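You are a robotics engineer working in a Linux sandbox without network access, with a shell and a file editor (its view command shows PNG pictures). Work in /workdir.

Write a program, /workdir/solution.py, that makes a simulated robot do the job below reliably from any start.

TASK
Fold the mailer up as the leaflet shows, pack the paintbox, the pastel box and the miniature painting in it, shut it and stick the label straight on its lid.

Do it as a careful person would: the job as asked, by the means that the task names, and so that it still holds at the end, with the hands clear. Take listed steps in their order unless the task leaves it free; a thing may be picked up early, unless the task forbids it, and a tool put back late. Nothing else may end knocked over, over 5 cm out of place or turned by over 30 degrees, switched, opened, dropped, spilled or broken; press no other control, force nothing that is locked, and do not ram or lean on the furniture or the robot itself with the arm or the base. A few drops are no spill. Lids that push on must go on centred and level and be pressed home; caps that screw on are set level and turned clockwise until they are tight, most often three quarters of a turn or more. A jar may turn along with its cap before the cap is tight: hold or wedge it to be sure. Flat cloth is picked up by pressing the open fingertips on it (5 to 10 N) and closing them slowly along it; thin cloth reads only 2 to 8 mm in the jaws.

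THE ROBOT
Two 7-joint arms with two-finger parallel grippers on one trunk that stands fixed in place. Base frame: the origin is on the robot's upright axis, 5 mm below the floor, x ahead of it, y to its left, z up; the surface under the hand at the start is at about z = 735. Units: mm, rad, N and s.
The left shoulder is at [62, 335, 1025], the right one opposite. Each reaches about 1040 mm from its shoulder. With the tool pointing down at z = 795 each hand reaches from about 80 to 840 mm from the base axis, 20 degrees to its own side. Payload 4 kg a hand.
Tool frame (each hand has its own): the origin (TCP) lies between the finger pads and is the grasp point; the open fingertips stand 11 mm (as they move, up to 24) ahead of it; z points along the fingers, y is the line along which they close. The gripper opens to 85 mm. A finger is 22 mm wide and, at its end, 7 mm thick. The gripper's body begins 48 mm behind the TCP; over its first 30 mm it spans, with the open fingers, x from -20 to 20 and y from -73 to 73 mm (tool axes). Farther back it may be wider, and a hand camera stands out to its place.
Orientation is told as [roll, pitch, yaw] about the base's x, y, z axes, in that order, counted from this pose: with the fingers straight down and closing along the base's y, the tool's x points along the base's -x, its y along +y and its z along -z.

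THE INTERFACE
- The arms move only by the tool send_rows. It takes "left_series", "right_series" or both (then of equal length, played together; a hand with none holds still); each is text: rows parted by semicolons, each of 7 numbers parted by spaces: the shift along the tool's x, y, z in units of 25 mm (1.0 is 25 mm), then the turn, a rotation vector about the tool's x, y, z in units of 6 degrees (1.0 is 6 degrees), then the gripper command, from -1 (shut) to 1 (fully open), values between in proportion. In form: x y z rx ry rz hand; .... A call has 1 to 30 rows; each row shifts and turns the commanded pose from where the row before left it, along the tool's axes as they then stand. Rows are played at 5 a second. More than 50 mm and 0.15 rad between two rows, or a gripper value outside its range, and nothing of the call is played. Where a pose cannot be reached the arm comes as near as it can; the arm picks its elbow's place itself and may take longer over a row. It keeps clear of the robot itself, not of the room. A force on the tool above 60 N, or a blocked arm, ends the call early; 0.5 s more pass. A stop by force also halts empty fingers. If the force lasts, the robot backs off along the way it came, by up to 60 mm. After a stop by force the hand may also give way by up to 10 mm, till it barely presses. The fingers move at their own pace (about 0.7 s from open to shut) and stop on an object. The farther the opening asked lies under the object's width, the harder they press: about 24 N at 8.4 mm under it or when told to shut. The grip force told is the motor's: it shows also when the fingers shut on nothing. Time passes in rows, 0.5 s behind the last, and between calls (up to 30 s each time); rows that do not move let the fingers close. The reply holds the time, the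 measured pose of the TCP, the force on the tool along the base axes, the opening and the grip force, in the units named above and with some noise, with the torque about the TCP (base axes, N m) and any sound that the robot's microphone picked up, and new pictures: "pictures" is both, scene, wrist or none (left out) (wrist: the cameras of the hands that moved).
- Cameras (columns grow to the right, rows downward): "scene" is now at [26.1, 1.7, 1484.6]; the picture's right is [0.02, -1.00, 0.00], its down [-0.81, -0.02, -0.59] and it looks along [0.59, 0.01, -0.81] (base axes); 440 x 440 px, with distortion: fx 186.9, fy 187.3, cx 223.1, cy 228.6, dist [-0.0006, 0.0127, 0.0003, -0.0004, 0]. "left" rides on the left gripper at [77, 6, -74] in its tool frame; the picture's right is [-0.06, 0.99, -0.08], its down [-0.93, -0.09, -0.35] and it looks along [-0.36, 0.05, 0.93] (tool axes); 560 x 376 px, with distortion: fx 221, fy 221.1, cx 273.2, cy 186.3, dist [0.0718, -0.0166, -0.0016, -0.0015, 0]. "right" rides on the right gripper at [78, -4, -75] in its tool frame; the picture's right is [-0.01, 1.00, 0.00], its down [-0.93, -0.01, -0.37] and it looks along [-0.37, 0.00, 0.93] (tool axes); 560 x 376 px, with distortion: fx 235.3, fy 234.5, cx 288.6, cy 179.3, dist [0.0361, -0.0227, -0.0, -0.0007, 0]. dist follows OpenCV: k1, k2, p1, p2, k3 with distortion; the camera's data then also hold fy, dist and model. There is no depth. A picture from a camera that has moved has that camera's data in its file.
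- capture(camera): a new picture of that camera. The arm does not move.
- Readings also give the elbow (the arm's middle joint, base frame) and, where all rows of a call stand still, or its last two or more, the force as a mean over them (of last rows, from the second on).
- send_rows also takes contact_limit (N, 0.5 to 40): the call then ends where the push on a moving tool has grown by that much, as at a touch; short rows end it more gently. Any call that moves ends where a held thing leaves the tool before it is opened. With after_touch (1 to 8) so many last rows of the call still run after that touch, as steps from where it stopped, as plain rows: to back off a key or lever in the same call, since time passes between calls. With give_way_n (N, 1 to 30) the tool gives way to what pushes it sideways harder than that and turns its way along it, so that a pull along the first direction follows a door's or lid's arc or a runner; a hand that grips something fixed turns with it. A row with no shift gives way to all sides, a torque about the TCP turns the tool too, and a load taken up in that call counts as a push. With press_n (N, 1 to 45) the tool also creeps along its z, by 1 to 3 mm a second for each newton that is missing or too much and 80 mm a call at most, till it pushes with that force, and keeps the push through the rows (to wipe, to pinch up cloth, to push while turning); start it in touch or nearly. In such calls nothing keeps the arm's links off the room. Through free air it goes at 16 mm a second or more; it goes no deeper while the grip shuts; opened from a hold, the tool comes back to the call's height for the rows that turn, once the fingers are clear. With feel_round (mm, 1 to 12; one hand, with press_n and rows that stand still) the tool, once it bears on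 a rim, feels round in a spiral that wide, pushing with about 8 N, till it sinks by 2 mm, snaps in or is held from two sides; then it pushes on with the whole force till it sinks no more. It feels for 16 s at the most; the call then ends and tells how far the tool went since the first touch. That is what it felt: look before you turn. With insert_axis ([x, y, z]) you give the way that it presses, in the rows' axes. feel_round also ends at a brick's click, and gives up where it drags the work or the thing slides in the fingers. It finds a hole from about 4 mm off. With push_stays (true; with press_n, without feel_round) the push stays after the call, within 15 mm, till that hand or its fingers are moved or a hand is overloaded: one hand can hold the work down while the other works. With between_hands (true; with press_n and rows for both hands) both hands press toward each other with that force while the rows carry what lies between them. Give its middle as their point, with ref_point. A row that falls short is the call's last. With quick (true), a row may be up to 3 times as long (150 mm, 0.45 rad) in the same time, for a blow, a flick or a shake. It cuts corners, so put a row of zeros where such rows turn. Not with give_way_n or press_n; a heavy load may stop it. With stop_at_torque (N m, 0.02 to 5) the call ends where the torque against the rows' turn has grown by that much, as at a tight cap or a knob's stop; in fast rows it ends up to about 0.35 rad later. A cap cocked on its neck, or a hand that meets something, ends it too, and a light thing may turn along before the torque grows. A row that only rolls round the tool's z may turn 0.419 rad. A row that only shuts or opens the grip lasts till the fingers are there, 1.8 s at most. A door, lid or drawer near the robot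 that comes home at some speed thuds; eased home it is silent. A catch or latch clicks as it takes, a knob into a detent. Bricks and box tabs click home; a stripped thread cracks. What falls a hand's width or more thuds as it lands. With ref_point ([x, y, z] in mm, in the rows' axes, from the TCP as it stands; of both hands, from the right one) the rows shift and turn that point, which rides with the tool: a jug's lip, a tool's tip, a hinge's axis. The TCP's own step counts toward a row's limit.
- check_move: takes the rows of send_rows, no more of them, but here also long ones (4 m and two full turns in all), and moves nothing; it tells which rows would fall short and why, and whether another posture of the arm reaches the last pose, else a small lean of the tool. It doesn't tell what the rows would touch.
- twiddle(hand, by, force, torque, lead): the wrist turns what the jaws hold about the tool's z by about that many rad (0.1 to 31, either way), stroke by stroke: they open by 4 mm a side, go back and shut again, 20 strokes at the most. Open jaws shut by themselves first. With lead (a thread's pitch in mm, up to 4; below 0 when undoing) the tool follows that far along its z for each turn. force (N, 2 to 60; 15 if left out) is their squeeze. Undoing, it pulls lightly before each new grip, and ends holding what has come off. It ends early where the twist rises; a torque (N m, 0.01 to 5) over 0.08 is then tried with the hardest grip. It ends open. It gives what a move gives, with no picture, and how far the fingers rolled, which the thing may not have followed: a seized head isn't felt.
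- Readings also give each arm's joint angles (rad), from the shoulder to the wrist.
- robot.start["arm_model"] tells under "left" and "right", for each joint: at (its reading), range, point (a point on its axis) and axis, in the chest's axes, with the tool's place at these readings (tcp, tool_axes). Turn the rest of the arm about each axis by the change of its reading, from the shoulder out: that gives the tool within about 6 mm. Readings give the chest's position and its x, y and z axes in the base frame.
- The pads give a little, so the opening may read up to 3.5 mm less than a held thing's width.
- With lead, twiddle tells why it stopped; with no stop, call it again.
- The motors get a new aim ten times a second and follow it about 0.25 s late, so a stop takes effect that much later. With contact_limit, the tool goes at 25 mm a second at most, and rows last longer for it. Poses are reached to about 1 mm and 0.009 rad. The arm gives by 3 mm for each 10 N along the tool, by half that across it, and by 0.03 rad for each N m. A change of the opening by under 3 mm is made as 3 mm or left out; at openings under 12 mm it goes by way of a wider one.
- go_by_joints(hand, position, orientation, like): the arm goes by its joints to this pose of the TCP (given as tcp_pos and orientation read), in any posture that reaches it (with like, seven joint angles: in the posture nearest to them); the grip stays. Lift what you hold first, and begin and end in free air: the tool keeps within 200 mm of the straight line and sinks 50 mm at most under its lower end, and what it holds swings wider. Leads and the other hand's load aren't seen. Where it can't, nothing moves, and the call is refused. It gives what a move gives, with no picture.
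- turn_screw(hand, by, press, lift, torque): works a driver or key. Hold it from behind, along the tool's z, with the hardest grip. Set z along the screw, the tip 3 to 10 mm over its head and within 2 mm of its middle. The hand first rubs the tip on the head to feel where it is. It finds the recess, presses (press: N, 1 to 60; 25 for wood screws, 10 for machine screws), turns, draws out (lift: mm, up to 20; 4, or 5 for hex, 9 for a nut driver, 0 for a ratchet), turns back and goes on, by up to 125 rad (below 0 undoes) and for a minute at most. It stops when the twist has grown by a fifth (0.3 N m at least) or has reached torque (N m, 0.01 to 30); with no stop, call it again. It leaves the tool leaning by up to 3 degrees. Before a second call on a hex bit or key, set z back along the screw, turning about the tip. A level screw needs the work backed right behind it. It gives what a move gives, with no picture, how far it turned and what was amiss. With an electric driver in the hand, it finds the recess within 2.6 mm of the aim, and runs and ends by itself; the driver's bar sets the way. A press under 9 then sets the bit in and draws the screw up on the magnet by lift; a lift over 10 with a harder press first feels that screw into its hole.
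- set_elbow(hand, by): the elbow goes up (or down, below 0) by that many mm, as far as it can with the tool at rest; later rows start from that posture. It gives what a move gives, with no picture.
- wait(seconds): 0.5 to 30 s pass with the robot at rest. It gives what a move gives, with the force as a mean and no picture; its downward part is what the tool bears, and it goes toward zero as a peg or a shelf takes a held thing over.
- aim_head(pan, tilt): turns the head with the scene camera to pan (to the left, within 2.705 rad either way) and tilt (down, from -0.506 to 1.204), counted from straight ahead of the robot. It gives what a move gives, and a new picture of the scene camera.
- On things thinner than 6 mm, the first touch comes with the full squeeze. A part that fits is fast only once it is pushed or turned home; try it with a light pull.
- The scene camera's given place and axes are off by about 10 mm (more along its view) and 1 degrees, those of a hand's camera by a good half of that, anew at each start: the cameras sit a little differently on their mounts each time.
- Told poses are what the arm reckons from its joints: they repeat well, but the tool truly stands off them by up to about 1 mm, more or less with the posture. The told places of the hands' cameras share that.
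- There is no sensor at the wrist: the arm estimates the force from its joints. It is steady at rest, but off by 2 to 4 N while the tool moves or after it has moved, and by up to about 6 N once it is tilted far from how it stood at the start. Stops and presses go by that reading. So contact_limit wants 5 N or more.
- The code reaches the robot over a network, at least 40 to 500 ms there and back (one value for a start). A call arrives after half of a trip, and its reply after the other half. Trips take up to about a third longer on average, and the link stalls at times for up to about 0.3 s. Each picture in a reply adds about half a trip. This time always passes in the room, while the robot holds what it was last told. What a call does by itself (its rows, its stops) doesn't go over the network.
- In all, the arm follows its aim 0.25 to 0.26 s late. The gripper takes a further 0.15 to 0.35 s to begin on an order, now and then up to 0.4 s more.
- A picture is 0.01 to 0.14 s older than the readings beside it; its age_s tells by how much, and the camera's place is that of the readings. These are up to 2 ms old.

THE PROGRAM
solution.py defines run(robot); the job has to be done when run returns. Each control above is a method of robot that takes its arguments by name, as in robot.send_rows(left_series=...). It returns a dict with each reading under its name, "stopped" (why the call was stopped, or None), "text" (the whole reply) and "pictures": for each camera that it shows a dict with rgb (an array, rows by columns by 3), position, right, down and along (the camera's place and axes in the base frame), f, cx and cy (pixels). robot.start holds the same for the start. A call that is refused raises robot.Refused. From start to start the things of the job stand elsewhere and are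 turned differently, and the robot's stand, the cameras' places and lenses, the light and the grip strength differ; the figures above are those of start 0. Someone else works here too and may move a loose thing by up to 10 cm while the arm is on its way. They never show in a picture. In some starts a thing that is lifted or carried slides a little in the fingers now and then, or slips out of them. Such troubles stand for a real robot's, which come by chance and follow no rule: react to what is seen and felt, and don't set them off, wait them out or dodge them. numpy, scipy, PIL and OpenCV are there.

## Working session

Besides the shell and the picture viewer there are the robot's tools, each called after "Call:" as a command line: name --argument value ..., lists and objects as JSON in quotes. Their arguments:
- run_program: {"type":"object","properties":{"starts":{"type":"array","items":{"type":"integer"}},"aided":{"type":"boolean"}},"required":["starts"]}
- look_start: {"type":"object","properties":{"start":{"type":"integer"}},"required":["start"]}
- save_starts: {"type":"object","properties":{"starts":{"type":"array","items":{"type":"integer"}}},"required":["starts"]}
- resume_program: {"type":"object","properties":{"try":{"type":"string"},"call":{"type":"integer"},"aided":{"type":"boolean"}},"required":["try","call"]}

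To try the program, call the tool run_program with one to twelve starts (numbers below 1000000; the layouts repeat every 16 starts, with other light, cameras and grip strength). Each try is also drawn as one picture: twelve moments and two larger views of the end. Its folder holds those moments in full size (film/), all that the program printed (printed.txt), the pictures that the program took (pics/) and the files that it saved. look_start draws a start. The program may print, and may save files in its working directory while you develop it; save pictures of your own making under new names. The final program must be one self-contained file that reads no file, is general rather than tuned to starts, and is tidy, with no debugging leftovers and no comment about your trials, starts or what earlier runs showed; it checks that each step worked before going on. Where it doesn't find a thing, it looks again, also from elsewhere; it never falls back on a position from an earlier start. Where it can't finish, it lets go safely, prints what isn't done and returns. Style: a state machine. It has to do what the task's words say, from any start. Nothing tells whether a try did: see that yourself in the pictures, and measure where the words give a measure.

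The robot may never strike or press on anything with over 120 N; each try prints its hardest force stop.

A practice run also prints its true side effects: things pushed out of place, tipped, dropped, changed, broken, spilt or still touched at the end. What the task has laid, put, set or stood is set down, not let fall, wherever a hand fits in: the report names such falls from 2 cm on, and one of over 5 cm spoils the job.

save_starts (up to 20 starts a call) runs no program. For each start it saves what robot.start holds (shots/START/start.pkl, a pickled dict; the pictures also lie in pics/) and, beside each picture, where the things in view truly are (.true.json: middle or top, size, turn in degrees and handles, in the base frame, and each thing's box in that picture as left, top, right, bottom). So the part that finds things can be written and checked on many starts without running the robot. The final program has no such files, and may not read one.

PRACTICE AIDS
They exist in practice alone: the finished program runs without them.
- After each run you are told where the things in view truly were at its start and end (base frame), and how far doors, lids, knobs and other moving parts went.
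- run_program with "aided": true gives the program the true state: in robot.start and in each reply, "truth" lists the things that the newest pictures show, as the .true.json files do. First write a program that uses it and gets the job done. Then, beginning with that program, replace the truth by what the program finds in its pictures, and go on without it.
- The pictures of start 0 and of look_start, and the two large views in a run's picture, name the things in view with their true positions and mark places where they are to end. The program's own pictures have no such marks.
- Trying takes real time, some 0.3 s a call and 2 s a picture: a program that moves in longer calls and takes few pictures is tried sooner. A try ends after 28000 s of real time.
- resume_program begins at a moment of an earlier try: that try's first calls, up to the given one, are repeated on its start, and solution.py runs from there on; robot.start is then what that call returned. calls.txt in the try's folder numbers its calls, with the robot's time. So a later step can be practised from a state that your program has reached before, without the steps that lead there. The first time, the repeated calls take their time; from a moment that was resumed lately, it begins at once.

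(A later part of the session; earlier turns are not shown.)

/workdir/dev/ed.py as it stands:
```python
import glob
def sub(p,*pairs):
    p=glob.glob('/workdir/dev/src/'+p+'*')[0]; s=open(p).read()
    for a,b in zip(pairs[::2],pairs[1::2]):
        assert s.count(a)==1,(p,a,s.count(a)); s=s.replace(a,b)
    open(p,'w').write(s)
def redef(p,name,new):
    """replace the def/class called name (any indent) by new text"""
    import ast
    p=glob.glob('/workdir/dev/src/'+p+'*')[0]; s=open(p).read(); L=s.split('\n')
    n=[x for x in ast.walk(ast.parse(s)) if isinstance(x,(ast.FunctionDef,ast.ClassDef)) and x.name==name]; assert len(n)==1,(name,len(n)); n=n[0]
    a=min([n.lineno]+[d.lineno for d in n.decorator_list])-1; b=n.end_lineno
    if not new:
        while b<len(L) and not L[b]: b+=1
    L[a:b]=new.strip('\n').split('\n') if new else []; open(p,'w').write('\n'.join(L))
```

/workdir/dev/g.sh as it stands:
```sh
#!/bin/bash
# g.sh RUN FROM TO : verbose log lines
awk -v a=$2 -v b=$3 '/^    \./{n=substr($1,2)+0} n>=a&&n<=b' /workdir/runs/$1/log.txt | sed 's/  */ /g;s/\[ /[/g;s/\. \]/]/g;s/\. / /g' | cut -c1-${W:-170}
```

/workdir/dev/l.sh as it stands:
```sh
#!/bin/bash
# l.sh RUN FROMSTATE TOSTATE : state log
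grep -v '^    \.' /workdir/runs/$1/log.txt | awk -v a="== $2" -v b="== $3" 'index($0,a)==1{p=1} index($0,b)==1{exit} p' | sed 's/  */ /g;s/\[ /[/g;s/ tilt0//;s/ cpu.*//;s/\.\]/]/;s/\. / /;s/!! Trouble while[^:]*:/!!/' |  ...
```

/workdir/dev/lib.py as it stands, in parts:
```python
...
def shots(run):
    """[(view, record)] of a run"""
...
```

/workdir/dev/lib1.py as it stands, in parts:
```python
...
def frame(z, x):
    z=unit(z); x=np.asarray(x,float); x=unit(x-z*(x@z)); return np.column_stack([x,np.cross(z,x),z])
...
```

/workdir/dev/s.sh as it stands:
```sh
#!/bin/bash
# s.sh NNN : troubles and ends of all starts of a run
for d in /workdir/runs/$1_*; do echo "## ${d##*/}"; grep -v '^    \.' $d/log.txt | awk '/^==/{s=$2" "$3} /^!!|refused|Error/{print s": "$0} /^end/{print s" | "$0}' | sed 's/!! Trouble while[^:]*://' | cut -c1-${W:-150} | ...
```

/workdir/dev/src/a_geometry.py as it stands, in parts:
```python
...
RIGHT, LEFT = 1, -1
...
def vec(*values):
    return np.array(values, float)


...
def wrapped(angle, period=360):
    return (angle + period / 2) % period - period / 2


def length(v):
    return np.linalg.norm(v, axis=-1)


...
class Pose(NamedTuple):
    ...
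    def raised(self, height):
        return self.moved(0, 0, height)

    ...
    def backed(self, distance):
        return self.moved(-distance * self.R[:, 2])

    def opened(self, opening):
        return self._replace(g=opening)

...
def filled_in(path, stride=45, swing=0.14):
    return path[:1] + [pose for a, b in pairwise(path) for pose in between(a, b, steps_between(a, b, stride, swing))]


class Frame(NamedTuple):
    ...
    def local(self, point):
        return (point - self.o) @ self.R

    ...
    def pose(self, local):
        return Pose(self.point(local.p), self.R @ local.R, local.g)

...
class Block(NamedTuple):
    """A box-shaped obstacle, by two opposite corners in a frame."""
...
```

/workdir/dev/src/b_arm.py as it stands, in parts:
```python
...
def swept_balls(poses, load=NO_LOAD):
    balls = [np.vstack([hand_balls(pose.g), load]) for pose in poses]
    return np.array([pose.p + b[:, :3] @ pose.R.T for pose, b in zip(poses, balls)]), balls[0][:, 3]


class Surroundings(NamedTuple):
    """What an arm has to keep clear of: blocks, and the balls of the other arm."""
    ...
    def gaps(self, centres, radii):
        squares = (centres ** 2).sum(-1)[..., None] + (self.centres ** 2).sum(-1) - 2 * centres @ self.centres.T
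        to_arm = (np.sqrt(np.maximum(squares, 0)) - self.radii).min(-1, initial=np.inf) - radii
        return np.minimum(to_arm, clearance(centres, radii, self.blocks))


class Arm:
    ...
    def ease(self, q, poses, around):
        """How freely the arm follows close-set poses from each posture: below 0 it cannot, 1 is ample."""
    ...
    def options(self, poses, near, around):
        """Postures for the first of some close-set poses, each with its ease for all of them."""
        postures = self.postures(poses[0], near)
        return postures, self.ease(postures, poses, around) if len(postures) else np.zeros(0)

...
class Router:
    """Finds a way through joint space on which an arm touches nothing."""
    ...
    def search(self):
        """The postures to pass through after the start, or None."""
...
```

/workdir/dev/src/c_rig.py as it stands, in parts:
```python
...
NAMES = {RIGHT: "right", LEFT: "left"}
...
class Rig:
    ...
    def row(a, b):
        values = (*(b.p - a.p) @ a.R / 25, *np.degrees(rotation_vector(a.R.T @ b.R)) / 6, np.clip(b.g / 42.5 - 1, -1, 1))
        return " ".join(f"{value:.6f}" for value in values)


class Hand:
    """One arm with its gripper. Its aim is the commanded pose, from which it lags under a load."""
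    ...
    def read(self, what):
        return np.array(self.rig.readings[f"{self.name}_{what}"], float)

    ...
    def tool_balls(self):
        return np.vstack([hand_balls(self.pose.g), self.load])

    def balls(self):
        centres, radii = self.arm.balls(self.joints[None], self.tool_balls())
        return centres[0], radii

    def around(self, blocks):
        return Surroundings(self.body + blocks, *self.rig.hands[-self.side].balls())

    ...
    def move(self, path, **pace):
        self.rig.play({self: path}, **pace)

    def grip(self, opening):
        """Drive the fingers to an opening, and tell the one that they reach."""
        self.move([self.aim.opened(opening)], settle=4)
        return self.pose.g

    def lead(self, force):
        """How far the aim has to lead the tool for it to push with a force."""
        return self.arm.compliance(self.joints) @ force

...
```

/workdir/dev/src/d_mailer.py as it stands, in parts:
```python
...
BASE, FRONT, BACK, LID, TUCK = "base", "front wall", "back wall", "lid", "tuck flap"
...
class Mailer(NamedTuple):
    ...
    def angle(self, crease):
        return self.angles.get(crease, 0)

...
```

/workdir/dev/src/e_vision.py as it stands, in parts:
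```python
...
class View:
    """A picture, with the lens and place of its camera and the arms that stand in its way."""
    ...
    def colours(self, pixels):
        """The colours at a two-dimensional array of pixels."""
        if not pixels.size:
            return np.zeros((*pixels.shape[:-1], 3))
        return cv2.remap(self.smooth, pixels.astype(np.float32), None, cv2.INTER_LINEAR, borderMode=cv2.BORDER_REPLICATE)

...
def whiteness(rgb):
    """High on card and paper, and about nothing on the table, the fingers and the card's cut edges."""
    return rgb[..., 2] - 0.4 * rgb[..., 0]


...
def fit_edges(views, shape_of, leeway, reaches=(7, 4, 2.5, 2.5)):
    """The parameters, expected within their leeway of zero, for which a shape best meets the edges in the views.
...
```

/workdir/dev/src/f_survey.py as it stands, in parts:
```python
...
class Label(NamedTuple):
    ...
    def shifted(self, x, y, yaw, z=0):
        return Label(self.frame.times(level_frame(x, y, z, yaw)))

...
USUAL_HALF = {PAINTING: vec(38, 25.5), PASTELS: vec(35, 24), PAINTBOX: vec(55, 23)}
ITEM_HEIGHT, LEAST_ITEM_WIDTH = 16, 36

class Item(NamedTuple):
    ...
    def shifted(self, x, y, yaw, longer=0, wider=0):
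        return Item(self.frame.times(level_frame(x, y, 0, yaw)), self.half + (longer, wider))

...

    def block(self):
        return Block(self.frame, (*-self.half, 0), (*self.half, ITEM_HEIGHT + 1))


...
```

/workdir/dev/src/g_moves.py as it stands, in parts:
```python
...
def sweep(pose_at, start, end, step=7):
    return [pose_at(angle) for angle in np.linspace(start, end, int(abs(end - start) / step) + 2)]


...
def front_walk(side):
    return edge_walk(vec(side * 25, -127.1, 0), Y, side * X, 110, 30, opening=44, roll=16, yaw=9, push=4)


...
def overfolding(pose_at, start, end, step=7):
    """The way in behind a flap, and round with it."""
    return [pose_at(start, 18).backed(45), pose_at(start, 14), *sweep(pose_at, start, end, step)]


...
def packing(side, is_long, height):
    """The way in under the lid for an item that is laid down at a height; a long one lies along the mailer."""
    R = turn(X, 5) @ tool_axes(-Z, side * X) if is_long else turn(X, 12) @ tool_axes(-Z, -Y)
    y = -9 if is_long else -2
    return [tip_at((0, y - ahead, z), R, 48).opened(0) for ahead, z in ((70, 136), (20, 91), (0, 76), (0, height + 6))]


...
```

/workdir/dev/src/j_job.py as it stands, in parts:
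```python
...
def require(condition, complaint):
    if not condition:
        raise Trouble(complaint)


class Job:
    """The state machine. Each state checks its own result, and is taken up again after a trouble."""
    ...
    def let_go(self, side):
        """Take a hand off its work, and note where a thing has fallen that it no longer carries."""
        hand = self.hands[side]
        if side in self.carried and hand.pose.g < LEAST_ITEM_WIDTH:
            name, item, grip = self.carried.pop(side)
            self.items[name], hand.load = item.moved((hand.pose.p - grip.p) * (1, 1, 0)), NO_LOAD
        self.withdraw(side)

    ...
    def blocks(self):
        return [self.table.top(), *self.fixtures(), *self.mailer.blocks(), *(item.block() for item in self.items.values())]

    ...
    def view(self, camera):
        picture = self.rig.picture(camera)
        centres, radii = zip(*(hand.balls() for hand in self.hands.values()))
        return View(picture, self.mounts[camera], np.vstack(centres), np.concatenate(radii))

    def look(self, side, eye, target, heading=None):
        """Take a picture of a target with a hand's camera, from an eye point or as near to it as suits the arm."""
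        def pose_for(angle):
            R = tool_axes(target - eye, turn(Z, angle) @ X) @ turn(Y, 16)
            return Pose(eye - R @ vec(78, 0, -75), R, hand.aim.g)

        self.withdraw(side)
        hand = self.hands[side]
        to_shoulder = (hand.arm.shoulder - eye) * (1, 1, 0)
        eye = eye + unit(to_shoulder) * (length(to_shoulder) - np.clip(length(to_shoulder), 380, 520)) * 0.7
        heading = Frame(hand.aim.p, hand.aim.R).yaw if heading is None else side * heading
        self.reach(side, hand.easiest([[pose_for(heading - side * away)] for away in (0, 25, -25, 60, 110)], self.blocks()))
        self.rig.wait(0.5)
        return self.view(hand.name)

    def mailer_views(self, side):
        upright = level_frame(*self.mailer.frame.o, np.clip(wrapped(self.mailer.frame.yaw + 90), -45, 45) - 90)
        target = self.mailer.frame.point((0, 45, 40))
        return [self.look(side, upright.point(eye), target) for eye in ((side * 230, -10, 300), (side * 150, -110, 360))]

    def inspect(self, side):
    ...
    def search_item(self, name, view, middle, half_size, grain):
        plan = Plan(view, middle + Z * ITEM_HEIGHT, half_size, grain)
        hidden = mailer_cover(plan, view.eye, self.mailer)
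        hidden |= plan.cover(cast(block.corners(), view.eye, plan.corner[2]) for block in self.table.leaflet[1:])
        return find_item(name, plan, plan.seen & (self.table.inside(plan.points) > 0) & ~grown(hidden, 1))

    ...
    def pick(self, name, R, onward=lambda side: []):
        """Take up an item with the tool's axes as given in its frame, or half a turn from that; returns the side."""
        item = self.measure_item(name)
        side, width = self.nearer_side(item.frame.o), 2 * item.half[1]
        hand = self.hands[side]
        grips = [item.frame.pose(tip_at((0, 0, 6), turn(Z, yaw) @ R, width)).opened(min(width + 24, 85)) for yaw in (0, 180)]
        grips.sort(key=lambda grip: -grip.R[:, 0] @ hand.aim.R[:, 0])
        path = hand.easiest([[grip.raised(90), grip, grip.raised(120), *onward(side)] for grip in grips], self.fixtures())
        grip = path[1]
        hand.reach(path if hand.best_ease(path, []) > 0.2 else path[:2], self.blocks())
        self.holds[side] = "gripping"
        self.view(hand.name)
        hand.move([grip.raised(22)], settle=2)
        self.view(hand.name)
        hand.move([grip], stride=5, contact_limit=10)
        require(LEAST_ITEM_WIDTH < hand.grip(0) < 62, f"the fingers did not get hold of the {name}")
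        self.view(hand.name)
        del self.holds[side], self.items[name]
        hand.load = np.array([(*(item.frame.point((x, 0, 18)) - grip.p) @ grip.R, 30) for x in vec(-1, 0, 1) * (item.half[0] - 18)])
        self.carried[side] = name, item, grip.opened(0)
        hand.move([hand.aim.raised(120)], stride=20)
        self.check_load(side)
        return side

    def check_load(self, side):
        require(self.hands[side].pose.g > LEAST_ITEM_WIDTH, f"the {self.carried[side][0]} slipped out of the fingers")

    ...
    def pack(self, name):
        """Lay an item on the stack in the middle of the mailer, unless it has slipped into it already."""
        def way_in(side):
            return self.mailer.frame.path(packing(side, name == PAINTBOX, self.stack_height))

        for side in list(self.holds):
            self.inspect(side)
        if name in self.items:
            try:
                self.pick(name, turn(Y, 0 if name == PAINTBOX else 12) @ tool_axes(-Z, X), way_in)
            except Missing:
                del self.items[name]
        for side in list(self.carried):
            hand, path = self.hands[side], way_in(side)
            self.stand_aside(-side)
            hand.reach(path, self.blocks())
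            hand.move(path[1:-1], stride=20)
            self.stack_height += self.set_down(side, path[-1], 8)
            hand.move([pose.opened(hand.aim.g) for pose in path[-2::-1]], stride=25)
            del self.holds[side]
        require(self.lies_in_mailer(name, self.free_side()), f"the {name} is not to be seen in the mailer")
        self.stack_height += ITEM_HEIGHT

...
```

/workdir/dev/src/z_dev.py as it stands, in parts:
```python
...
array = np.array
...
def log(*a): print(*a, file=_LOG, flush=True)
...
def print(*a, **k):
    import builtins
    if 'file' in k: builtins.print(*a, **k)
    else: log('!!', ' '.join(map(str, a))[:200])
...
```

View /tmp/m.png

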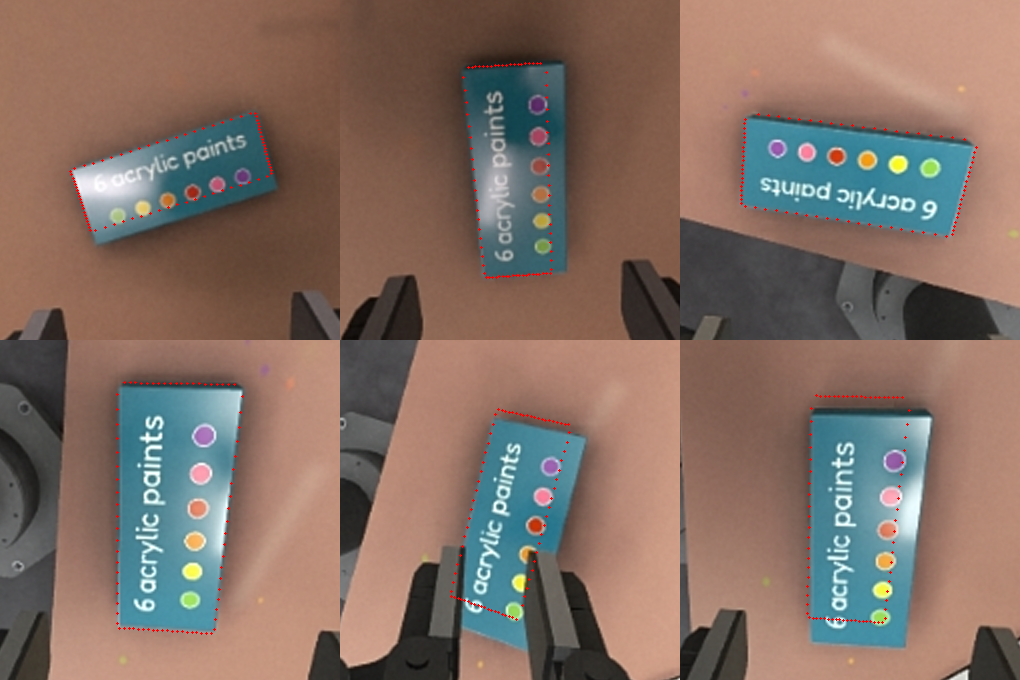

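```bash
cd /workdir; cat > /tmp/items.py <<'E'
import os; os.environ['OMP_NUM_THREADS']=os.environ['OPENBLAS_NUM_THREADS']='1'
exec(open('/workdir/dev/lib.py').read())
def picks():
    out=[]
    for d in sorted(glob.glob('/workdir/runs/060_*')):
        S=shots(d.split('/')[-1])
        for i,(v,r) in enumerate(S):
            j=r['job']
            for s,h in j['holds'].items():
                if h=='gripping' and r['camera']==NAMES[s] and not j['locked_creases']:
                    p=np.array(r['readings'][NAMES[s]+'_tcp_pos'])
                    nm=min(j['items'],key=lambda k:length((j['items'][k].frame.o-p)[:2])); it=j['items'][nm]
                    if p[2]-it.frame.o[2]>80:
                        job=Job.__new__(Job); job.__dict__.update(j)
                        out.append((d[-2:],r['n'],nm,job,[(S[k][0],S[k][1]['truth'].get(nm)) for k in (i-1,i,i+1)]))
    return out
E
cat > /tmp/a.py <<'E'
exec(open('/tmp/items.py').read())
P=picks()
def mk(kb,scale,acc):
    def ne(self, pixels, ways, reach, of_white):
        offsets = np.arange(-reach - 1, reach + 1.1, 0.5)
        lines = pixels[:, None] + ways[:, None] * offsets[:, None]
        profile = sum(self.colours(lines + ways[:, None, ::-1] * (aside, -aside)) for aside in (-1, 0, 1)) / 3
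        if not len(profile): profile=whiteness(profile)
        elif kb is None: profile = 30 * np.tanh(length(profile - np.median(profile[:, -1], 0)) / 60) ** 2
        else:
            lg=np.log(profile+12); lg=lg-np.median(lg[:,-1],0); lg=lg-(1-kb)*lg.mean(-1,keepdims=True)
            profile=30*np.tanh(length(lg)/scale)**2
        if acc and len(profile): profile=np.maximum.accumulate(profile[:,::-1],1)[:,::-1]
        steps, least = profile[:, :-3] - profile[:, 3:], np.maximum(5, 0.11 * profile.max(1))
        offsets = offsets[:-3] + 0.75
        best = 1 + (steps * np.exp(-0.7 * (offsets / reach) ** 2))[:, 1:-1].argmax(1)
        before, peak, after = (steps[np.arange(len(steps)), best + k] for k in (-1, 0, 1))
        is_edge = (peak >= np.maximum(before, after)) & (peak > least)
        return offsets[best] + 0.25 * (after - before) / np.maximum(2 * peak - before - after, 1e-6), is_edge
    return ne
C=[]
for d,n,nm,job,V in P:
    o=job.items[nm].frame.o; row=[]
    for k,(v,T) in enumerate(V):
        it=job.search_item(nm,v,o,(180,180),2.5)
        row.append(it and (it.frame.local(vec(*T['centre']))[:2].round().astype(int).tolist(),round(wrapped(T['yaw']-it.frame.yaw,180))))
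        if k<2 and it: C.append((v,T,it))
    print(d,n,nm[:5],*row)
for cfg in ((None,0,0),(None,0,1),(.3,.3,0),(.3,.3,1),(.2,.2,1),(.15,.3,1),(.4,.4,1)):
    View.nearest_edges=mk(*cfg); E=[]
    for v,T,it in C:
        f=it.shifted(*fit_edges([v],lambda x:it.shifted(*x),vec(8,8,5,4,3),(14,7,4)))
        E.append([*f.frame.local(vec(*T['centre']))[:2],wrapped(T['yaw']-f.frame.yaw,180),*(2*f.half-T['size'][:2])])
    E=np.array(E); print(cfg,'rms',np.sqrt((E**2).mean(0)),'max',abs(E).max(0))
E
python3 /tmp/a.py
```

```text
56 62 minia ([0, 0], 0) ([0, 0], 0) ([0, 0], 0)
56 84 paste ([0, -2], 0) ([3, -1], 0) ([3, -1], 0)
56 110 paint ([-4, 1], 2) ([1, 1], 2) ([1, 1], 2)
59 75 minia ([0, 0], 2) ([0, 0], 2) ([3, 1], 2)
59 97 paste ([0, 1], -1) ([0, 1], -1) ([-3, 0], -1)
59 123 paint ([-1, -2], -2) ([-3, 1], -2) ([-3, 1], -2)
60 58 minia ([1, -3], -1) ([1, -3], -1) ([3, -2], -1)
60 79 paste ([-3, 2], 1) ([1, -2], -5) ([5, -1], 1)
60 101 paint ([-2, -1], 1) ([0, -1], 1) ([0, -1], 1)
62 55 minia ([-2, 0], 3) ([0, 0], 3) ([0, 0], 3)
62 77 paste ([-2, -2], 0) ([0, 0], 0) ([3, 0], 0)
64 53 minia ([0, 2], -2) ([3, 2], 4) ([3, 0], -2)
64 74 paste ([-1, -1], -1) ([-3, 0], -1) ([-3, 0], -1)
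64 96 paint ([2, 3], 1) ([5, 2], 1) ([7, -5], -4)
64 115 paint ([-15, -6], 10) ([5, 0], -2) ([5, 0], -2)
65 64 minia ([0, -1], -2) ([2, 0], -2) ([2, 0], -2)
65 86 paste ([-2, 1], -1) ([3, 0], -1) ([8, 0], -1)
65 108 paint ([-3, -1], 0) ([-1, -2], 0) ([2, 0], 0)
66 61 minia ([3, -3], 2) ([3, -3], 2) ([6, -1], 2)
66 83 paste ([1, -3], -1) ([1, 0], -1) ([1, 0], -1)
66 110 paint ([0, 0], 1) ([0, 0], 1) ([-3, 1], 1)
67 64 minia ([2, -1], -1) ([1, -3], -1) ([0, 0], -1)
67 86 paste ([1, -1], -3) ([-2, 0], -3) ([-2, 0], -3)
68 65 minia ([1, 2], -2) ([2, 0], -2) ([11, 18], 58)
68 89 minia ([-2, 1], -2) ([-5, 1], 4) ([-2, 1], 4)
68 110 paint ([0, 0], -2) ([-4, 0], -2) ([-4, 0], -2)
69 52 paste ([3, 0], 1) ([-2, 0], 1) ([-7, -2], 1)
69 74 paint ([0, 0], 1) ([3, -2], 1) ([3, -2], 1)
70 70 minia ([0, 0], 0) ([0, 0], 0) ([0, 0], 0)
70 92 paste ([0, 0], 0) ([-4, 0], 0) ([-6, -1], 0)
71 87 minia ([-2, -2], -1) ([0, 0], -1) ([0, 0], -1)
71 109 paste ([-2, 0], 2) ([0, 0], 2) ([3, -1], 2)
71 131 paint ([0, 0], 3) ([0, 0], 3) ([-2, 0], 3)
(None, 0, 0) rms [1.8 1.7 0.4 2.8 2.6] max [ 8.3  9.5  1.6 11.2 11.4]
(None, 0, 1) rms [1.7 1.1 0.4 2.6 2. ] max [ 8.2  3.8  1.  11.3  8.9]
(0.3, 0.3, 0) rms [1.1 0.7 0.4 2.  1. ] max [ 5.7  1.6  1.1 13.   2.2]
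(0.3, 0.3, 1) rms [1.2 0.7 0.4 2.  1. ] max [ 5.7  1.6  1.2 13.   2. ]
(0.2, 0.2, 1) rms [1.1 0.7 0.3 2.1 1.5] max [ 6.   1.7  0.9 12.9  2.8]
(0.15, 0.3, 1) rms [1.1 0.7 0.4 2.1 1. ] max [ 5.7  1.8  1.3 13.   2.2]
(0.4, 0.4, 1) rms [1.1 0.7 0.4 2.1 0.8] max [ 5.4  1.5  1.1 13.2  2.9]
```

```bash
cd /workdir; python3 - <<'E'
exec(open('dev/ed.py').read())
sub('e_','''            profile = 30 * np.tanh(length(profile - np.median(profile[:, -1], 0)) / 60) ** 2
''','''            ratios = np.log((profile + 12) / (np.median(profile[:, -1], 0) + 12))
            profile = 30 * np.tanh(length(ratios - 0.7 * ratios.mean(-1, keepdims=True)) / 0.3) ** 2
''')
sub('c_','''    def lead(self, force):''','''    def clasp(self, widest, narrowest):
        """Close the fingers step by step until they press lightly, and tell whether they do."""
        for opening in np.arange(widest, narrowest, -3.2):
            self.grip(opening)
            if self.read("gripper_force") > 6:
                return True
        return False

    @property
    def is_empty(self):
        return self.read("gripper_force") < 1.5

    def lead(self, force):''')
sub('f_','ITEM_HEIGHT, LEAST_ITEM_WIDTH = 16, 36','ITEM_HEIGHT = 16')
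sub('g_','R, 48).opened(0) for ahead','R, 48) for ahead')
sub('j_','if side in self.carried and hand.pose.g < LEAST_ITEM_WIDTH:','if side in self.carried and hand.is_empty:',
'''        self.view(hand.name)
        hand.move([grip.raised(22)], settle=2)
        self.view(hand.name)
        hand.move([grip], stride=5, contact_limit=10)
        require(LEAST_ITEM_WIDTH < hand.grip(0) < 62, f"the fingers did not get hold of the {name}")
        self.view(hand.name)
''','''        hand.move([grip.raised(22)], settle=2)
        require(item.matches(self.search_item(name, self.view(hand.name), item.frame.o, (180, 180), 2.5)), f"the {name} has moved")
        hand.move([grip], stride=5, contact_limit=10)
        require(hand.clasp(width + 3, width - 15), f"the fingers did not get hold of the {name}")
''','name, item, grip.opened(0)','name, item, hand.aim',
'require(self.hands[side].pose.g > LEAST_ITEM_WIDTH, ','require(not self.hands[side].is_empty, ',
'''            hand, path = self.hands[side], way_in(side)
''','''            hand = self.hands[side]
            path = [pose.opened(hand.aim.g) for pose in way_in(side)]
''')
sub('f_','''    def block(self):
        return Block(self.frame, (*-self.half, 0)''','''    def matches(self, other):
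        return other is not None and length(other.frame.o - self.frame.o) < 16 and abs(wrapped(other.frame.yaw - self.frame.yaw, 180)) < 12

    def block(self):
        return Block(self.frame, (*-self.half, 0)''')
E
grep -n LEAST_ITEM dev/src/*
dev/s.sh 060 | grep -v "made out" | cut -c1-140
```

```text
## 060_start56
RIGHT_EARS #410:  an ear still stands out
RIGHT_EARS #410:  the left arm has no free way to where it is needed
RIGHT_EARS #410: !! Not done: folding the right ears in; setting the front and back walls upright; rolling and locking the right side; slidi
RIGHT_EARS #410 | end #454 t812 real 31823..33328 cpu 166
## 060_start59
RIGHT_EARS #433:  an ear still stands out
LEFT_EARS #598:    refused go_by_joints it found no way there; nothing moved
PACK_PAINTING #831: !! Not done: packing the miniature painting; packing the pastel box; packing the paintbox; creasing the lid's first wing
PACK_PAINTING #831 | end #846 t1748 real 31756..34354 cpu 137
## 060_start60
RAISE_FRONT #194:  the right arm has no free way to where it is needed
RAISE_FRONT #214:  the right arm has no free way to where it is needed
RAISE_FRONT #232:  the right arm has no free way to where it is needed
RAISE_FRONT #250:  the right arm has no free way to where it is needed
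RAISE_FRONT #268:  the right arm has no free way to where it is needed
RAISE_FRONT #286:  the right arm has no free way to where it is needed
RAISE_FRONT #286: !! Not done: raising the front wall; raising the back wall; creasing the back wall; creasing the front wall; sliding the m
RAISE_FRONT #286 | end #303 t485 real 31823..32793 cpu 95
## 060_start62
RIGHT_EARS #325:  an ear still stands out
RIGHT_EARS #325:  the left arm has no free way to where it is needed
RIGHT_EARS #325: !! Not done: folding the right ears in; setting the front and back walls upright; rolling and locking the right side; slidi
RIGHT_EARS #325 | end #369 t744 real 31823..33323 cpu 179
## 060_start64
MAKE_ROOM #48:  the fingers did not get hold of the paintbox
RIGHT_EARS #372:  an ear still stands out
SQUARE_WALLS #464:  the right arm has no free way to where it is needed
SQUARE_WALLS #478:  the right arm has no free way to where it is needed
RIGHT_SIDE #544:  the finger met nothing where it should have
LEFT_EARS #647:    refused go_by_joints it found no way there; nothing moved
PACK_PAINTING #873: !! Not done: packing the miniature painting; packing the pastel box; packing the paintbox; creasing the lid's first wing
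PACK_PAINTING #873 | end #888 t1532 real 31821..34214 cpu 157
## 060_start65
RIGHT_EARS #415:  an ear still stands out
RIGHT_EARS #415:  the left arm has no free way to where it is needed
RIGHT_EARS #415: !! Not done: folding the right ears in; setting the front and back walls upright; rolling and locking the right side; slidi
RIGHT_EARS #415 | end #457 t980 real 31789..33468 cpu 176
## 060_start66
RAISE_BACK #249:  the finger met nothing where it should have
RIGHT_EARS #446:  an ear still stands out
RIGHT_EARS #520:  an ear still stands out
RIGHT_EARS #575:  an ear still stands out
RIGHT_EARS #632:  an ear still stands out
RIGHT_SIDE #744:  the finger met nothing where it should have
RIGHT_SIDE #776:  stopped in row 7 (right hand): the arm was blocked; the commanded pose is now the measured one
RIGHT_SIDE #837:  stopped in row 7 (right hand): the arm was blocked; the commanded pose is now the measured one
RIGHT_SIDE #886:  stopped in row 7 (right hand): the arm was blocked; the commanded pose is now the measured one
RIGHT_SIDE #937:  stopped in row 7 (right hand): the arm was blocked; the commanded pose is now the measured one
RIGHT_SIDE #980:  stopped in row 7 (right hand): the arm was blocked; the commanded pose is now the measured one
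RIGHT_SIDE #980: !! Not done: rolling and locking the right side; sliding the mailer to the left hand; folding the left ears in; rolling and
RIGHT_SIDE #980 | end #1025 t1986 real 31756..34625 cpu 221
## 060_start67
RAISE_FRONT #160:  the front wall still lies flat
RIGHT_EARS #389:  an ear still stands out
RIGHT_EARS #389:  the left arm has no free way to where it is needed
RIGHT_EARS #389: !! Not done: folding the right ears in; setting the front and back walls upright; rolling and locking the right side; slidi
RIGHT_EARS #389 | end #433 t856 real 31787..33289 cpu 152
## 060_start68
MAKE_ROOM #60:  the fingers did not get hold of the miniature painting
RIGHT_EARS #385:  an ear still stands out
RIGHT_EARS #475:  stopped in row 16 (left hand): the force on the tool passed its limit at 60 N (the readings are from after the stop); the 
LEFT_EARS #661:    refused go_by_joints it found no way there; nothing moved
PACK_PAINTING #922: !! Not done: packing the miniature painting; packing the pastel box; packing the paintbox; creasing the lid's first wing
PACK_PAINTING #922 | end #940 t1821 real 31755..34409 cpu 162
## 060_start69
RIGHT_EARS #334:  an ear still stands out
LEFT_SIDE #532:  the finger met nothing where it should have
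PACK_PAINTING #770: !! Not done: packing the miniature painting; packing the pastel box; packing the paintbox; creasing the lid's first wing
PACK_PAINTING #770 | end #786 t1476 real 31756..34024 cpu 131
## 060_start70
CALIBRATE #6:    refused go_by_joints it found no way there; nothing moved
RIGHT_EARS #400:  stopped in row 16 (left hand): the force on the tool passed its limit at 60 N (the readings are from after the stop); the 
ALIGN_LEFT #543:  a pose is out of reach
PACK_PAINTING #835: !! Not done: packing the miniature painting; packing the pastel box; packing the paintbox; creasing the lid's first wing
PACK_PAINTING #835 | end #853 t1903 real 31788..34453 cpu 127
## 060_start71
CALIBRATE #6:    refused go_by_joints it found no way there; nothing moved
RAISE_BACK #222:  the back wall still lies flat
RIGHT_EARS #443:  an ear still stands out
RIGHT_EARS #514:  an ear still stands out
RIGHT_SIDE #617:  the finger met nothing where it should have
PACK_PAINTING #939: !! Not done: packing the miniature painting; packing the pastel box; packing the paintbox; creasing the lid's first wing
PACK_PAINTING #939 | end #954 t1805 real 31789..34443 cpu 167
```

```bash
cd /workdir; dev/l.sh 060_start60 PLAN RAISE_BACK | head -24; dev/g.sh 060_start60 125 150; cat dev/dry2.py
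```

```text
== PLAN #48 t78
 0.83 [490 -30. 722.7] -114 s1 0.75 [490. 150. 722.7] -90 s1 0.76 [570. -30. 722.7] -82 s-1 0.53 [490. 0. 722.7] -82 s-1
== MAKE_ROOM #53 t89
== ALIGN_BLANK #118 t205
 I a0.98 #124 [565 -98] 19.0  
 I a0.99 #140 [474 -38] -12.6  
 I a0.99 #157 [451 3] -57.0  
 I a0.99 #177 [484 -25] -106.6  
 I a0.99 #194 [489 -26] -112.9  
== RAISE_FRONT #194 t337
 I a0.98 #205 [488 -26] -112.9  
!! the right arm has no free way to where it is needed
 I a0.98 #214 [489 -26] -112.9  
== RAISE_FRONT #214 t364
 I a0.98 #224 [489 -26] -113.0  
!! the right arm has no free way to where it is needed
 I a0.98 #232 [489 -26] -113.0  
== RAISE_FRONT #232 t386
 I a0.99 #242 [489 -26] -113.0  
!! the right arm has no free way to where it is needed
 I a0.98 #250 [489 -26] -113.0  
== RAISE_FRONT #250 t410
 I a0.98 #260 [490 -25] -113.0  
!! the right arm has no free way to where it is needed
 .125 t217 s drag:1915 r[-0.3 -95.6 73.3] F[0 0 0] g0.0 s1.08
 .126 t220 s drag:1915 l[-0.9 264.3 75] F[0 1 1] g0.0 s0.84
 .127 t222 s drag:1917 r[-1.3 -94.9 9.4] F[0 0 0] g0.0 s1.10 l[0.5 266.4 9.4] F[0 0 1] g0.0 s0.81
 .128 t223 s drag:1919 r[-1.7 -95.5 3.4] F[1 1 16] g0.0 s1.09 l[0 266.6 3.9] F[-1 1 19] g0.0 s0.79
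 .129 t229 s drag:1920 r[-136.8 32.7 4] F[6 -3 13] g0.0 s0.72 l[98.1 308.6 3] F[-5 7 21] g0.0 s1.02
 .130 t230 s drag:1921 r[-137.2 31.7 12.3] F[1 1 -2] g0.0 s0.71 l[97.8 309.7 11.5] F[-1 1 1] g0.0 s1.02
 .131 t231 s withdraw:1683 r[-138.3 31.2 12.4] F[1 2 -1] g0.0 s0.71
 .132 t233 s withdraw:1686 r[-130.1 28.8 82.6] F[1 0 -1] g0.0 s0.78
 .133 t234 s withdraw:1683 l[98 310.8 11.4] F[-1 1 1] g0.0 s1.02
 .134 t235 s withdraw:1686 l[106 313.9 82.1] F[-1 2 1] g0.0 s1.03
 .135 t237 s reach:1669 r[85.2 -96.1 222.7] F[0 1 0] g0.0 s0.77
 .136 t238 w look:1734
 .138 t240 s reach:1669 r[25.7 -119.3 262.8] F[2 0 1] g0.0 s0.39
 .139 t241 w look:1734
 I a0.99 #140 [474 -38.] -12.6 err[0.1 0.8 0.8] -0.4 tilt0 
 .141 t245 s drag:1915 l[-118.6 191.1 75.4] F[-1 0 2] g0.0 s0.68
 .142 t247 s drag:1915 r[122.2 -91.2 73.6] F[0 0 0] g0.0 s1.06
 .143 t248 s drag:1917 r[121.6 -90.3 8.2] F[-1 -1 -1] g0.0 s1.10 l[-118.3 189.1 10.2] F[-1 0 1] g0.0 s0.65
 .144 t250 s drag:1919 r[120.8 -90.4 3.1] F[-1 -1 15] g0.0 s1.08 l[-118.7 189 5] F[-3 0 20] g0.0 s0.64
 .145 t255 s drag:1920 r[-22.8 -111.8 4.3] F[5 0 14] g0.0 s0.70 l[22.5 253.2 3] F[-8 2 20] g0.0 s1.02
 .146 t256 s drag:1921 r[-23.4 -111.7 12.5] F[0 1 0] g0.0 s0.70 l[22.7 252.7 10.5] F[-1 0 1] g0.0 s1.01
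 .147 t257 s withdraw:1683 r[-23.4 -111.7 12.3] F[0 1 0] g0.0 s0.70
 .148 t259 s withdraw:1686 r[-14.6 -108.9 82.4] F[0 1 -2] g0.0 s0.77
 .149 t259 s withdraw:1683 l[22.8 252.8 10.6] F[-1 0 1] g0.0 s1.01
 .150 t261 s withdraw:1686 l[28.7 260.3 80.1] F[0 0 1] g0.0 s1.04
# offline dry run of the whole Job on layouts with stubbed perception: python3 dev/dry2.py UNTIL [layouts]
import os,sys; os.environ['OMP_NUM_THREADS']=os.environ['OPENBLAS_NUM_THREADS']='1'
sys.path.insert(0,'/workdir/dev')
exec(open('/workdir/dev/lib.py').read())
from fake2 import Fake
import traceback
L=pickle.load(open('/workdir/dev/layouts.pkl','rb'))
class F2(Fake):
    least={'left':0,'right':0}; calls=0; gbj=0; slack=9
    def reply(s,text='t:'):
        r=Fake.reply(s,text); s.calls+=1
        if text!='t:': print('   ',text,flush=True)
        for h in s.m: r[h+'_opening']=max(r[h+'_opening'],s.least[h])
        if s.click: r['text']+='click'
        return r
    click=0
    def go_by_joints(s,**k): s.gbj+=1; return Fake.go_by_joints(s,**k)
def feel(self,d,reach):
    self.synchronise(); self.move([self.aim.moved(d*{14:6,16:7,45:9,60:35}.get(reach,6))]); return self.aim
Hand.press=lambda s,f:0; Hand.lead=lambda s,f:f*0.02; Hand.feel=feel; Hand.push=lambda self:vec(0,0,-50)
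_reach=Hand.reach
def reach(s,path,blocks,**k):
    try: _reach(s,path,blocks,**k)
    except Trouble:
        a=s.around(blocks); rows=filled_in(path); print('   reach: ease',s.arm.options(rows,s.joints,a)[1].max(initial=-9).round(2),'bare',s.arm.options(rows,s.joints,Surroundings(s.body))[1].max(initial=-9).round(2),'gap0',a.gaps(*swept_balls(path[:1])).min().round(),[round(clearance(*swept_balls(path[:1]),[b]).min()) for b in a.blocks],path[0].p,path[-1].p,flush=True); raise
Hand.reach=reach
def where(): return '>'.join([f.name[:9]+':%d'%f.lineno for f in traceback.extract_stack() if 'j_job' in f.filename][1:][::2])
def one(n):
    m,t,T=L[n]; r=F2(n); r.least=dict(r.least); out=[]; z=m[0][2]
    class J(Job):
        def survey(j):
            j.mailer=Mailer(Frame(*m),{}); j.table=Table(Frame(*t[0]),t[1],[Block(Frame(*a),b,c) for a,b,c in t[2]])
            if 'label' in T: j.label=Label(level_frame(*T['label']['centre'],T['label']['yaw']))
            else: f=T['label feeder']; j.label=Label(level_frame(*f['centre'][:2],z+75,f['yaw'])).shifted(0,-36,0)
            j.items={k:Item(level_frame(*T[k]['centre'][:2],z,T[k]['yaw']),np.array(T[k]['size'][:2])/2) for k in USUAL_HALF}
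        def calibrate(j): pass
        def plan(j):
            f=f'/tmp/places{n}.txt'
            if not os.path.exists(f): Job.plan(j); np.set_printoptions(precision=12); open(f,'w').write(repr(j.places)); np.set_printoptions(precision=1)
            j.places=eval(open(f).read(),{**globals(),'array':np.array}); j.spot_item(0)
        def spot_item(j,names):
            for s in SIDES: j.stand_aside(s)
        def view(j,c): return None
        def inspect(j,side,creases=(),doubts=()): j.mailer_views(side)
        def lies_in_mailer(j,n,s): j.inspect(s); return True
        def measure_item(j,name): j.look_down(j.items[name].frame.o,240); r.least[NAMES[j.nearer_side(j.items[name].frame.o)]]=50; return j.items[name]
        def set_down(j,side,*a): v=Job.set_down(j,side,*a); r.least[NAMES[side]]=0; return v
        def roll_side(j,s): r.least[NAMES[s]]=9; r.click=1; Job.roll_side(j,s); r.click=0
        def hold(j,s,*a):
            r.least[NAMES[s]]=9; r.keep=1; Job.hold(j,s,*a); r.keep=0
        def withdraw(j,s):
            if s in j.holds and not getattr(r,'keep',0) and not r.click: r.least[NAMES[s]]=0
            Job.withdraw(j,s)
        def measure_label(j):
            s=j.nearer_side(j.label.frame.o); j.stand_aside(-s); [j.look(s, j.label.frame.point((x, -60, 220)), j.label.frame.o) for x in (-80, 80)]
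    if os.path.exists('/workdir/dev/dry_more.py'): exec(open('/workdir/dev/dry_more.py').read(),{**globals(),'J':J,'r':r})
    j=J(r)
    def each():
        v=min(h.arm.slack(r.q[h.name]) for h in j.hands.values())
        if v<r.slack: r.slack=v; r.where=where()
        (c1,r1),(c2,r2)=[h.arm.balls(r.q[h.name][None],hand_balls(r.c[h.name][2])) for h in j.hands.values()]
        g=Surroundings([],c2[0],r2).gaps(c1,r1).min()
        if g<r.gap[0]: r.gap=(round(g),where())
        g=min(clearance(c,q,j.hands[1].body[:3]+j.fixtures()).min() for c,q in ((c1,r1),(c2,r2)))
        if g<r.gap2[0] and state.name!='PEEL': r.gap2=(round(g),where(),int(np.argmin([min(clearance(c,q,[b]).min() for c,q in ((c1,r1),(c2,r2))) for b in j.hands[1].body[:3]+j.fixtures()])))
    r.each=each; r.gap=r.gap2=(999,)
    for state in State:
        if state.name==sys.argv[1]: break
        try: j.step(state)
        except Trouble as e: out.append('%s: %s @%s'%(state.name,e,[f.name+':%d'%f.lineno for f in traceback.extract_tb(e.__traceback__) if 'j_job' in f.filename][1:])); break
        except Exception: out.append("|".join(l.strip()[-90:] for l in traceback.format_exc().split("\n")[-6:] if "^^" not in l)); break
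    return '%d t%.0f calls%d gbj%d slack%.2f %s gap%s %s %s'%(n,r.t,r.calls,r.gbj,r.slack,getattr(r,'where',''),r.gap,r.gap2,str(j.label_grip)+' '.join(out))
import multiprocessing as mp
with mp.Pool(2) as p:
    for l in p.imap(one,[int(a) for a in sys.argv[2:]] or range(16)): print(l.replace("'",''),flush=True)
```

```bash
cd /workdir; cat >> dev/lib.py <<'E'
def job_at(run,n):
    """a Job in the state of a capture or state start (no robot)"""
    d=glob.glob(f'/workdir/runs/{run}*')[0]
    r=[eval(l,{**globals(),'array':np.array,'inf':np.inf}) for f in ('/data.txt','/shots.txt') for l in open(d+f) if l.startswith("{'n': %d,"%n)][0]
    class R: start=r['readings']
    j=Job(R); j.__dict__.update(r['job'])
    for k,(aim,load) in r['aims'].items(): j.hands[k].aim,j.hands[k].load=aim,np.array(load).reshape(-1,4)
    return j
def why(j,side,path):
    h=j.hands[side]; a=h.around(j.blocks()); rows=filled_in(path)
    P,e=h.arm.options(rows,h.joints,a)
    print('n',len(P),'ease %.2f'%e.max(initial=-9),'noarm %.2f'%h.arm.ease(P,rows,Surroundings(a.blocks)).max(),'bare %.2f'%h.arm.ease(P,rows,Surroundings(h.body)).max(),'gap0',a.gaps(*swept_balls(path[:1])).min().round(),'now',a.gaps(*h.balls()).min().round(),
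      'routes',[Router(h.arm,h.tool_balls(),a,h.joints,P[k]).search() is not None for k in np.argsort(-e)[:3]])
    return P,e
E
cat > /tmp/a.py <<'E'
exec(open('/workdir/dev/lib.py').read())
j=job_at('060_start60',205); side=1
w=front_walk(1); path=j.mailer.frame.path([w.hover,*w.path,*sweep(front_raising,28,66,10)])
P,e=why(j,1,path)
print(j.hands[-1].joints,j.hands[-1].read('elbow'), j.hands[1].joints)
j=job_at('060_start64',464)
E
python3 /tmp/a.py; dev/l.sh 060_start64 SQUARE_WALLS RIGHT_SIDE
```

```text
n 62 ease -0.10 noarm 1.00 bare 1.00 gap0 -6.0 now 132.0 routes [True, True, True]
[-2.5 -1.2 -2.4  1.2 -1.2  1.4  0.7] [ 377.    96.1 1174. ] [-0.6  0.1 -1.   2.  -0.2  0.7  2.2]
== SQUARE_WALLS #464 t813
 I a0.86 #470 [514 249] -88.0  BW=76(76) FW=83(83) LBE=-12(-12) LFE=-9(-9) RBE=93(93) RFE=91(91)
!! the right arm has no free way to where it is needed
 I a0.87 #478 [513 247] -88.2  BW=76(76) FW=83(83) LBE=-12(-12) LFE=-9(-9) RBE=94(93) RFE=91(91)
== SQUARE_WALLS #478 t827
 I a0.86 #488 [513 249] -88.0  BW=76(76) FW=83(83) LBE=-12(-12) LFE=-9(-9) RBE=93(93) RFE=91(91)
!! the right arm has no free way to where it is needed
 I a0.88 #496 [513 247] -88.2  BW=76(76) FW=83(83) LBE=-12(-12) LFE=-9(-9) RBE=94(93) RFE=93(91)
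== SQUARE_WALLS #496 t850
 I a0.85 #506 [513 249] -88.0  BW=76(76) FW=83(83) LBE=-12(-12) LFE=-9(-9) RBE=93(93) RFE=91(91)
 I a0.86 #544 [514 249] -88.0  BW=87(88) FW=87(87) L=2(2) LBE=-12(-12) LFE=-9(-9) RBE=93(93) RFE=91(91)
```

```bash
cd /workdir; cat > /tmp/a.py <<'E'
exec(open('/workdir/dev/lib.py').read())
for n in (470,488,506):
    j=job_at('060_start64',n)
    path=j.mailer.frame.path(overfolding(partial(wall_squaring, RIGHT, BACK), j.mailer.angle(BACK), 96, 4))
    P,e=why(j,1,path)
    print(j.hands[-1].joints,j.hands[-1].read('elbow'), j.hands[1].joints, P[e.argmax()])
    print([round(length(p.backed(309).p-j.hands[1].arm.shoulder)) for p in path])
E
python3 /tmp/a.py; dev/l.sh 060_start64 PLAN MAKE_ROOM; dev/l.sh 060_start66 PLAN MAKE_ROOM; dev/l.sh 060_start66 RIGHT_SIDE ALIGN_LEFT | head -12; dev/g.sh 060_start66 752 768; dev/g.sh 060_start66 812 830
```

```text
== PLAN #43 t79
 0.65 [470 60. 734.9] -106 s1 0.61 [510. 240. 734.9] -90 s1 0.72 [610. 30. 734.9] -74 s-1 0.50 [490. 60. 734.9] -82 s-1
== PLAN #51 t91
 0.35 [470 210. 730.6] -58 s-1 0.67 [490. 300. 730.6] -106 s1 0.47 [530. 270. 730.6] -82 s-1 0.16 [530. 180. 730.6] -74 s-1
== RIGHT_SIDE #744 t1383
 I a0.76 #750 [495 310] -104.4  BW=87(87) FW=87(87) L=2(2) LBE=-12(-12) LFE=-9(-10) RBE=94(94) RFE=91(91)
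!! the finger met nothing where it should have
 I a0.90 #776 [494 309] -104.4  BW=87 FW=87 L=2 LBE=-12 LFE=-10(-10) RBE=96(94) RFE=93(91)
== RIGHT_SIDE #776 t1430
 I a0.76 #788 [495 310] -104.4  BW=87(87) FW=87(87) L=2(1) LBE=-12(-12) LFE=-9(-10) RBE=95(94) RFE=91(91)
 # 811 ['stopped in row 14 (right hand): the held thing left the tool; the commanded pose is now the measured one']
 # 820 ['heard: click, click']
 # 821 ['stopped in row 7 (right hand): the arm was blocked; the commanded pose is now the measured one']
!! stopped in row 7 (right hand): the arm was blocked; the commanded pose is now the measured one
 I a0.87 #837 [496 310] -105.1  BW=87(88) FW=87(88) L=2(1) LBE=-12 LFE=-10 RBE=-26(90) RFE=91(90) RIW=67(95) ROW=89(90) RWT=49(85)
== RIGHT_SIDE #837 t1541
 .752 t1399 s reach:1669 r[235.6 0.6 54.2] F[-1 0 1] g14.1 s1.02
 .753 t1400 s follow:1677 r[236.3 1 9.3] F[-1 -1 1] g14.1 s1.12
 .754 t1401 s lift_edge:2014 r[236.1 1.3 7] F[-1 -1 1] g14.1 s1.13
 .755 t1402 s lift_edge:2014 r[236.4 1.2 4.1] F[-1 0 1] g14.1 s1.13
 .756 t1403 s lift_edge:2014 r[236.3 1.3 3.8] F[1 -1 3] g13.7 s1.14
 .757 t1405 s follow:1677 r[263.1 1.9 1.4] F[0 0 1] g14.1 s1.07
 .758 t1406 s lift_edge:2017 r[260 1.7 1.7] F[-1 0 1] g14.1 s1.08
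 .759 t1407 s lift_edge:2017 r[258.4 1.7 1.6] F[0 0 1] g14.1 s1.09
 .760 t1408 s lift_edge:2017 r[256.1 2.5 2.8] F[3 0 3] g14.1 s1.10
 .761 t1409 s lift_edge:2017 r[253.2 2.4 3.9] F[3 0 6] g14.1 s1.11
 .762 t1410 s lift_edge:2017 r[250.9 2.2 3.8] F[1 -1 6] g14.1 s1.12
 .763 t1411 s lift_edge:2017 r[248.6 2.5 3.9] F[2 0 5] g14.1 s1.13
 .764 t1412 s lift_edge:2017 r[245.8 2.2 3.6] F[3 1 6] g14.1 s1.14
!! Trouble while rolling and locking the right side: the finger met nothing where it should have
 .765 t1413 s withdraw:1683 r[245 1.4 4] F[0 1 0] g14.1 s1.14
 .766 t1414 s withdraw:1686 r[243.1 2.7 74] F[-1 -1 1] g14.1 s1.00
 .767 t1415 s withdraw:1683 l[-29.2 -10.4 5.2] F[0 0 4] g0.0 s0.42
 .768 t1416 s withdraw:1686 l[-65.3 -11.6 64.2] F[0 3 0] g0.0 s0.37
 .812 t1491 s follow:1677 r[105.7 -10.5 118.4] F[1 -1 0] g0.0 s0.75 l[-30.2 -10.1 3.7] F[0 1 36] g0.0 s0.50
 .813 t1498 s follow:1677 r[89.5 19.6 41.3] F[-2 -2 3] g29.3 s1.01
 .814 t1500 s follow:1677 r[82 19.4 39.7] F[0 0 0] g35.9 s0.77
 .815 t1501 s follow:1677 r[83 19.9 22] F[1 -2 6] g35.9 s0.78
 .816 t1504 s follow:1677 r[94.4 19.9 22.4] F[6 -3 7] g9.1 s0.83
 .817 t1506 s follow:1677 r[94.5 19.9 22.4] F[-3 1 4] g9.1 s0.84
 .818 t1507 s follow:1677 r[94.5 19.9 22.4] F[-3 1 4] g9.1 s0.84
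 .819 t1510 s roll_side:2147 r[94.5 20 22.3] F[1 -2 32] g9.1 s0.86
 # 820 ['heard: click, click']
 .820 t1513 s roll_side:2147 r[94.7 20.2 20.8] F[1 -1 45] g9.7 s0.87
 # 821 ['stopped in row 7 (right hand): the arm was blocked; the commanded pose is now the measured one']
 .821 t1515 s roll_side:2147 r[95.4 20 19.9] F[-1 0 4] g9.7 s0.87
!! Trouble while rolling and locking the right side: stopped in row 7 (right hand): the arm was blocked; the commanded pose is now the measured one
 .822 t1516 s withdraw:1683 r[95.1 20.7 20] F[-1 -1 3] g9.7 s0.87
 .823 t1519 s withdraw:1685 r[95.5 19.7 20.4] F[-1 -1 2] g28.3 s0.86
 .824 t1520 s withdraw:1686 r[95.4 -11.8 81.4] F[-2 0 0] g28.3 s0.88
 .825 t1521 s withdraw:1683 l[-30.7 -8.2 5.2] F[2 1 7] g0.0 s0.51
 .826 t1523 s withdraw:1686 l[-66.6 -9.8 63.8] F[0 2 0] g0.0 s0.45
 .827 t1525 g reach:1669 l[-384.8 -23.7 276.6] F[0 0 0] g0.0 s0.64
 .828 t1528 g reach:1669 l[-573 51.1 345.6] F[-1 0 -1] g0.0 s1.13
 .829 t1531 g reach:1669 l[-638.8 -43.4 232.2] F[-2 1 0] g0.0 s1.13
 .830 t1534 g reach:1669 l[-441.2 -66.7 71.9] F[-2 1 0] g0.0 s0.99Traceback (most recent call last):
  File "/tmp/a.py", line 5, in <module>
    P,e=why(j,1,path)
        ~~~^^^^^^^^^^
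  File "<string>", line 68, in why
  File "/workdir/dev/src/b_arm.py", line 104, in ease
    gaps = around.gaps(*self.balls(track.reshape(-1, 7), NO_LOAD)).reshape(len(track), len(q), -1)
ValueError: cannot reshape array of size 0 into shape (7,0,newaxis)
```

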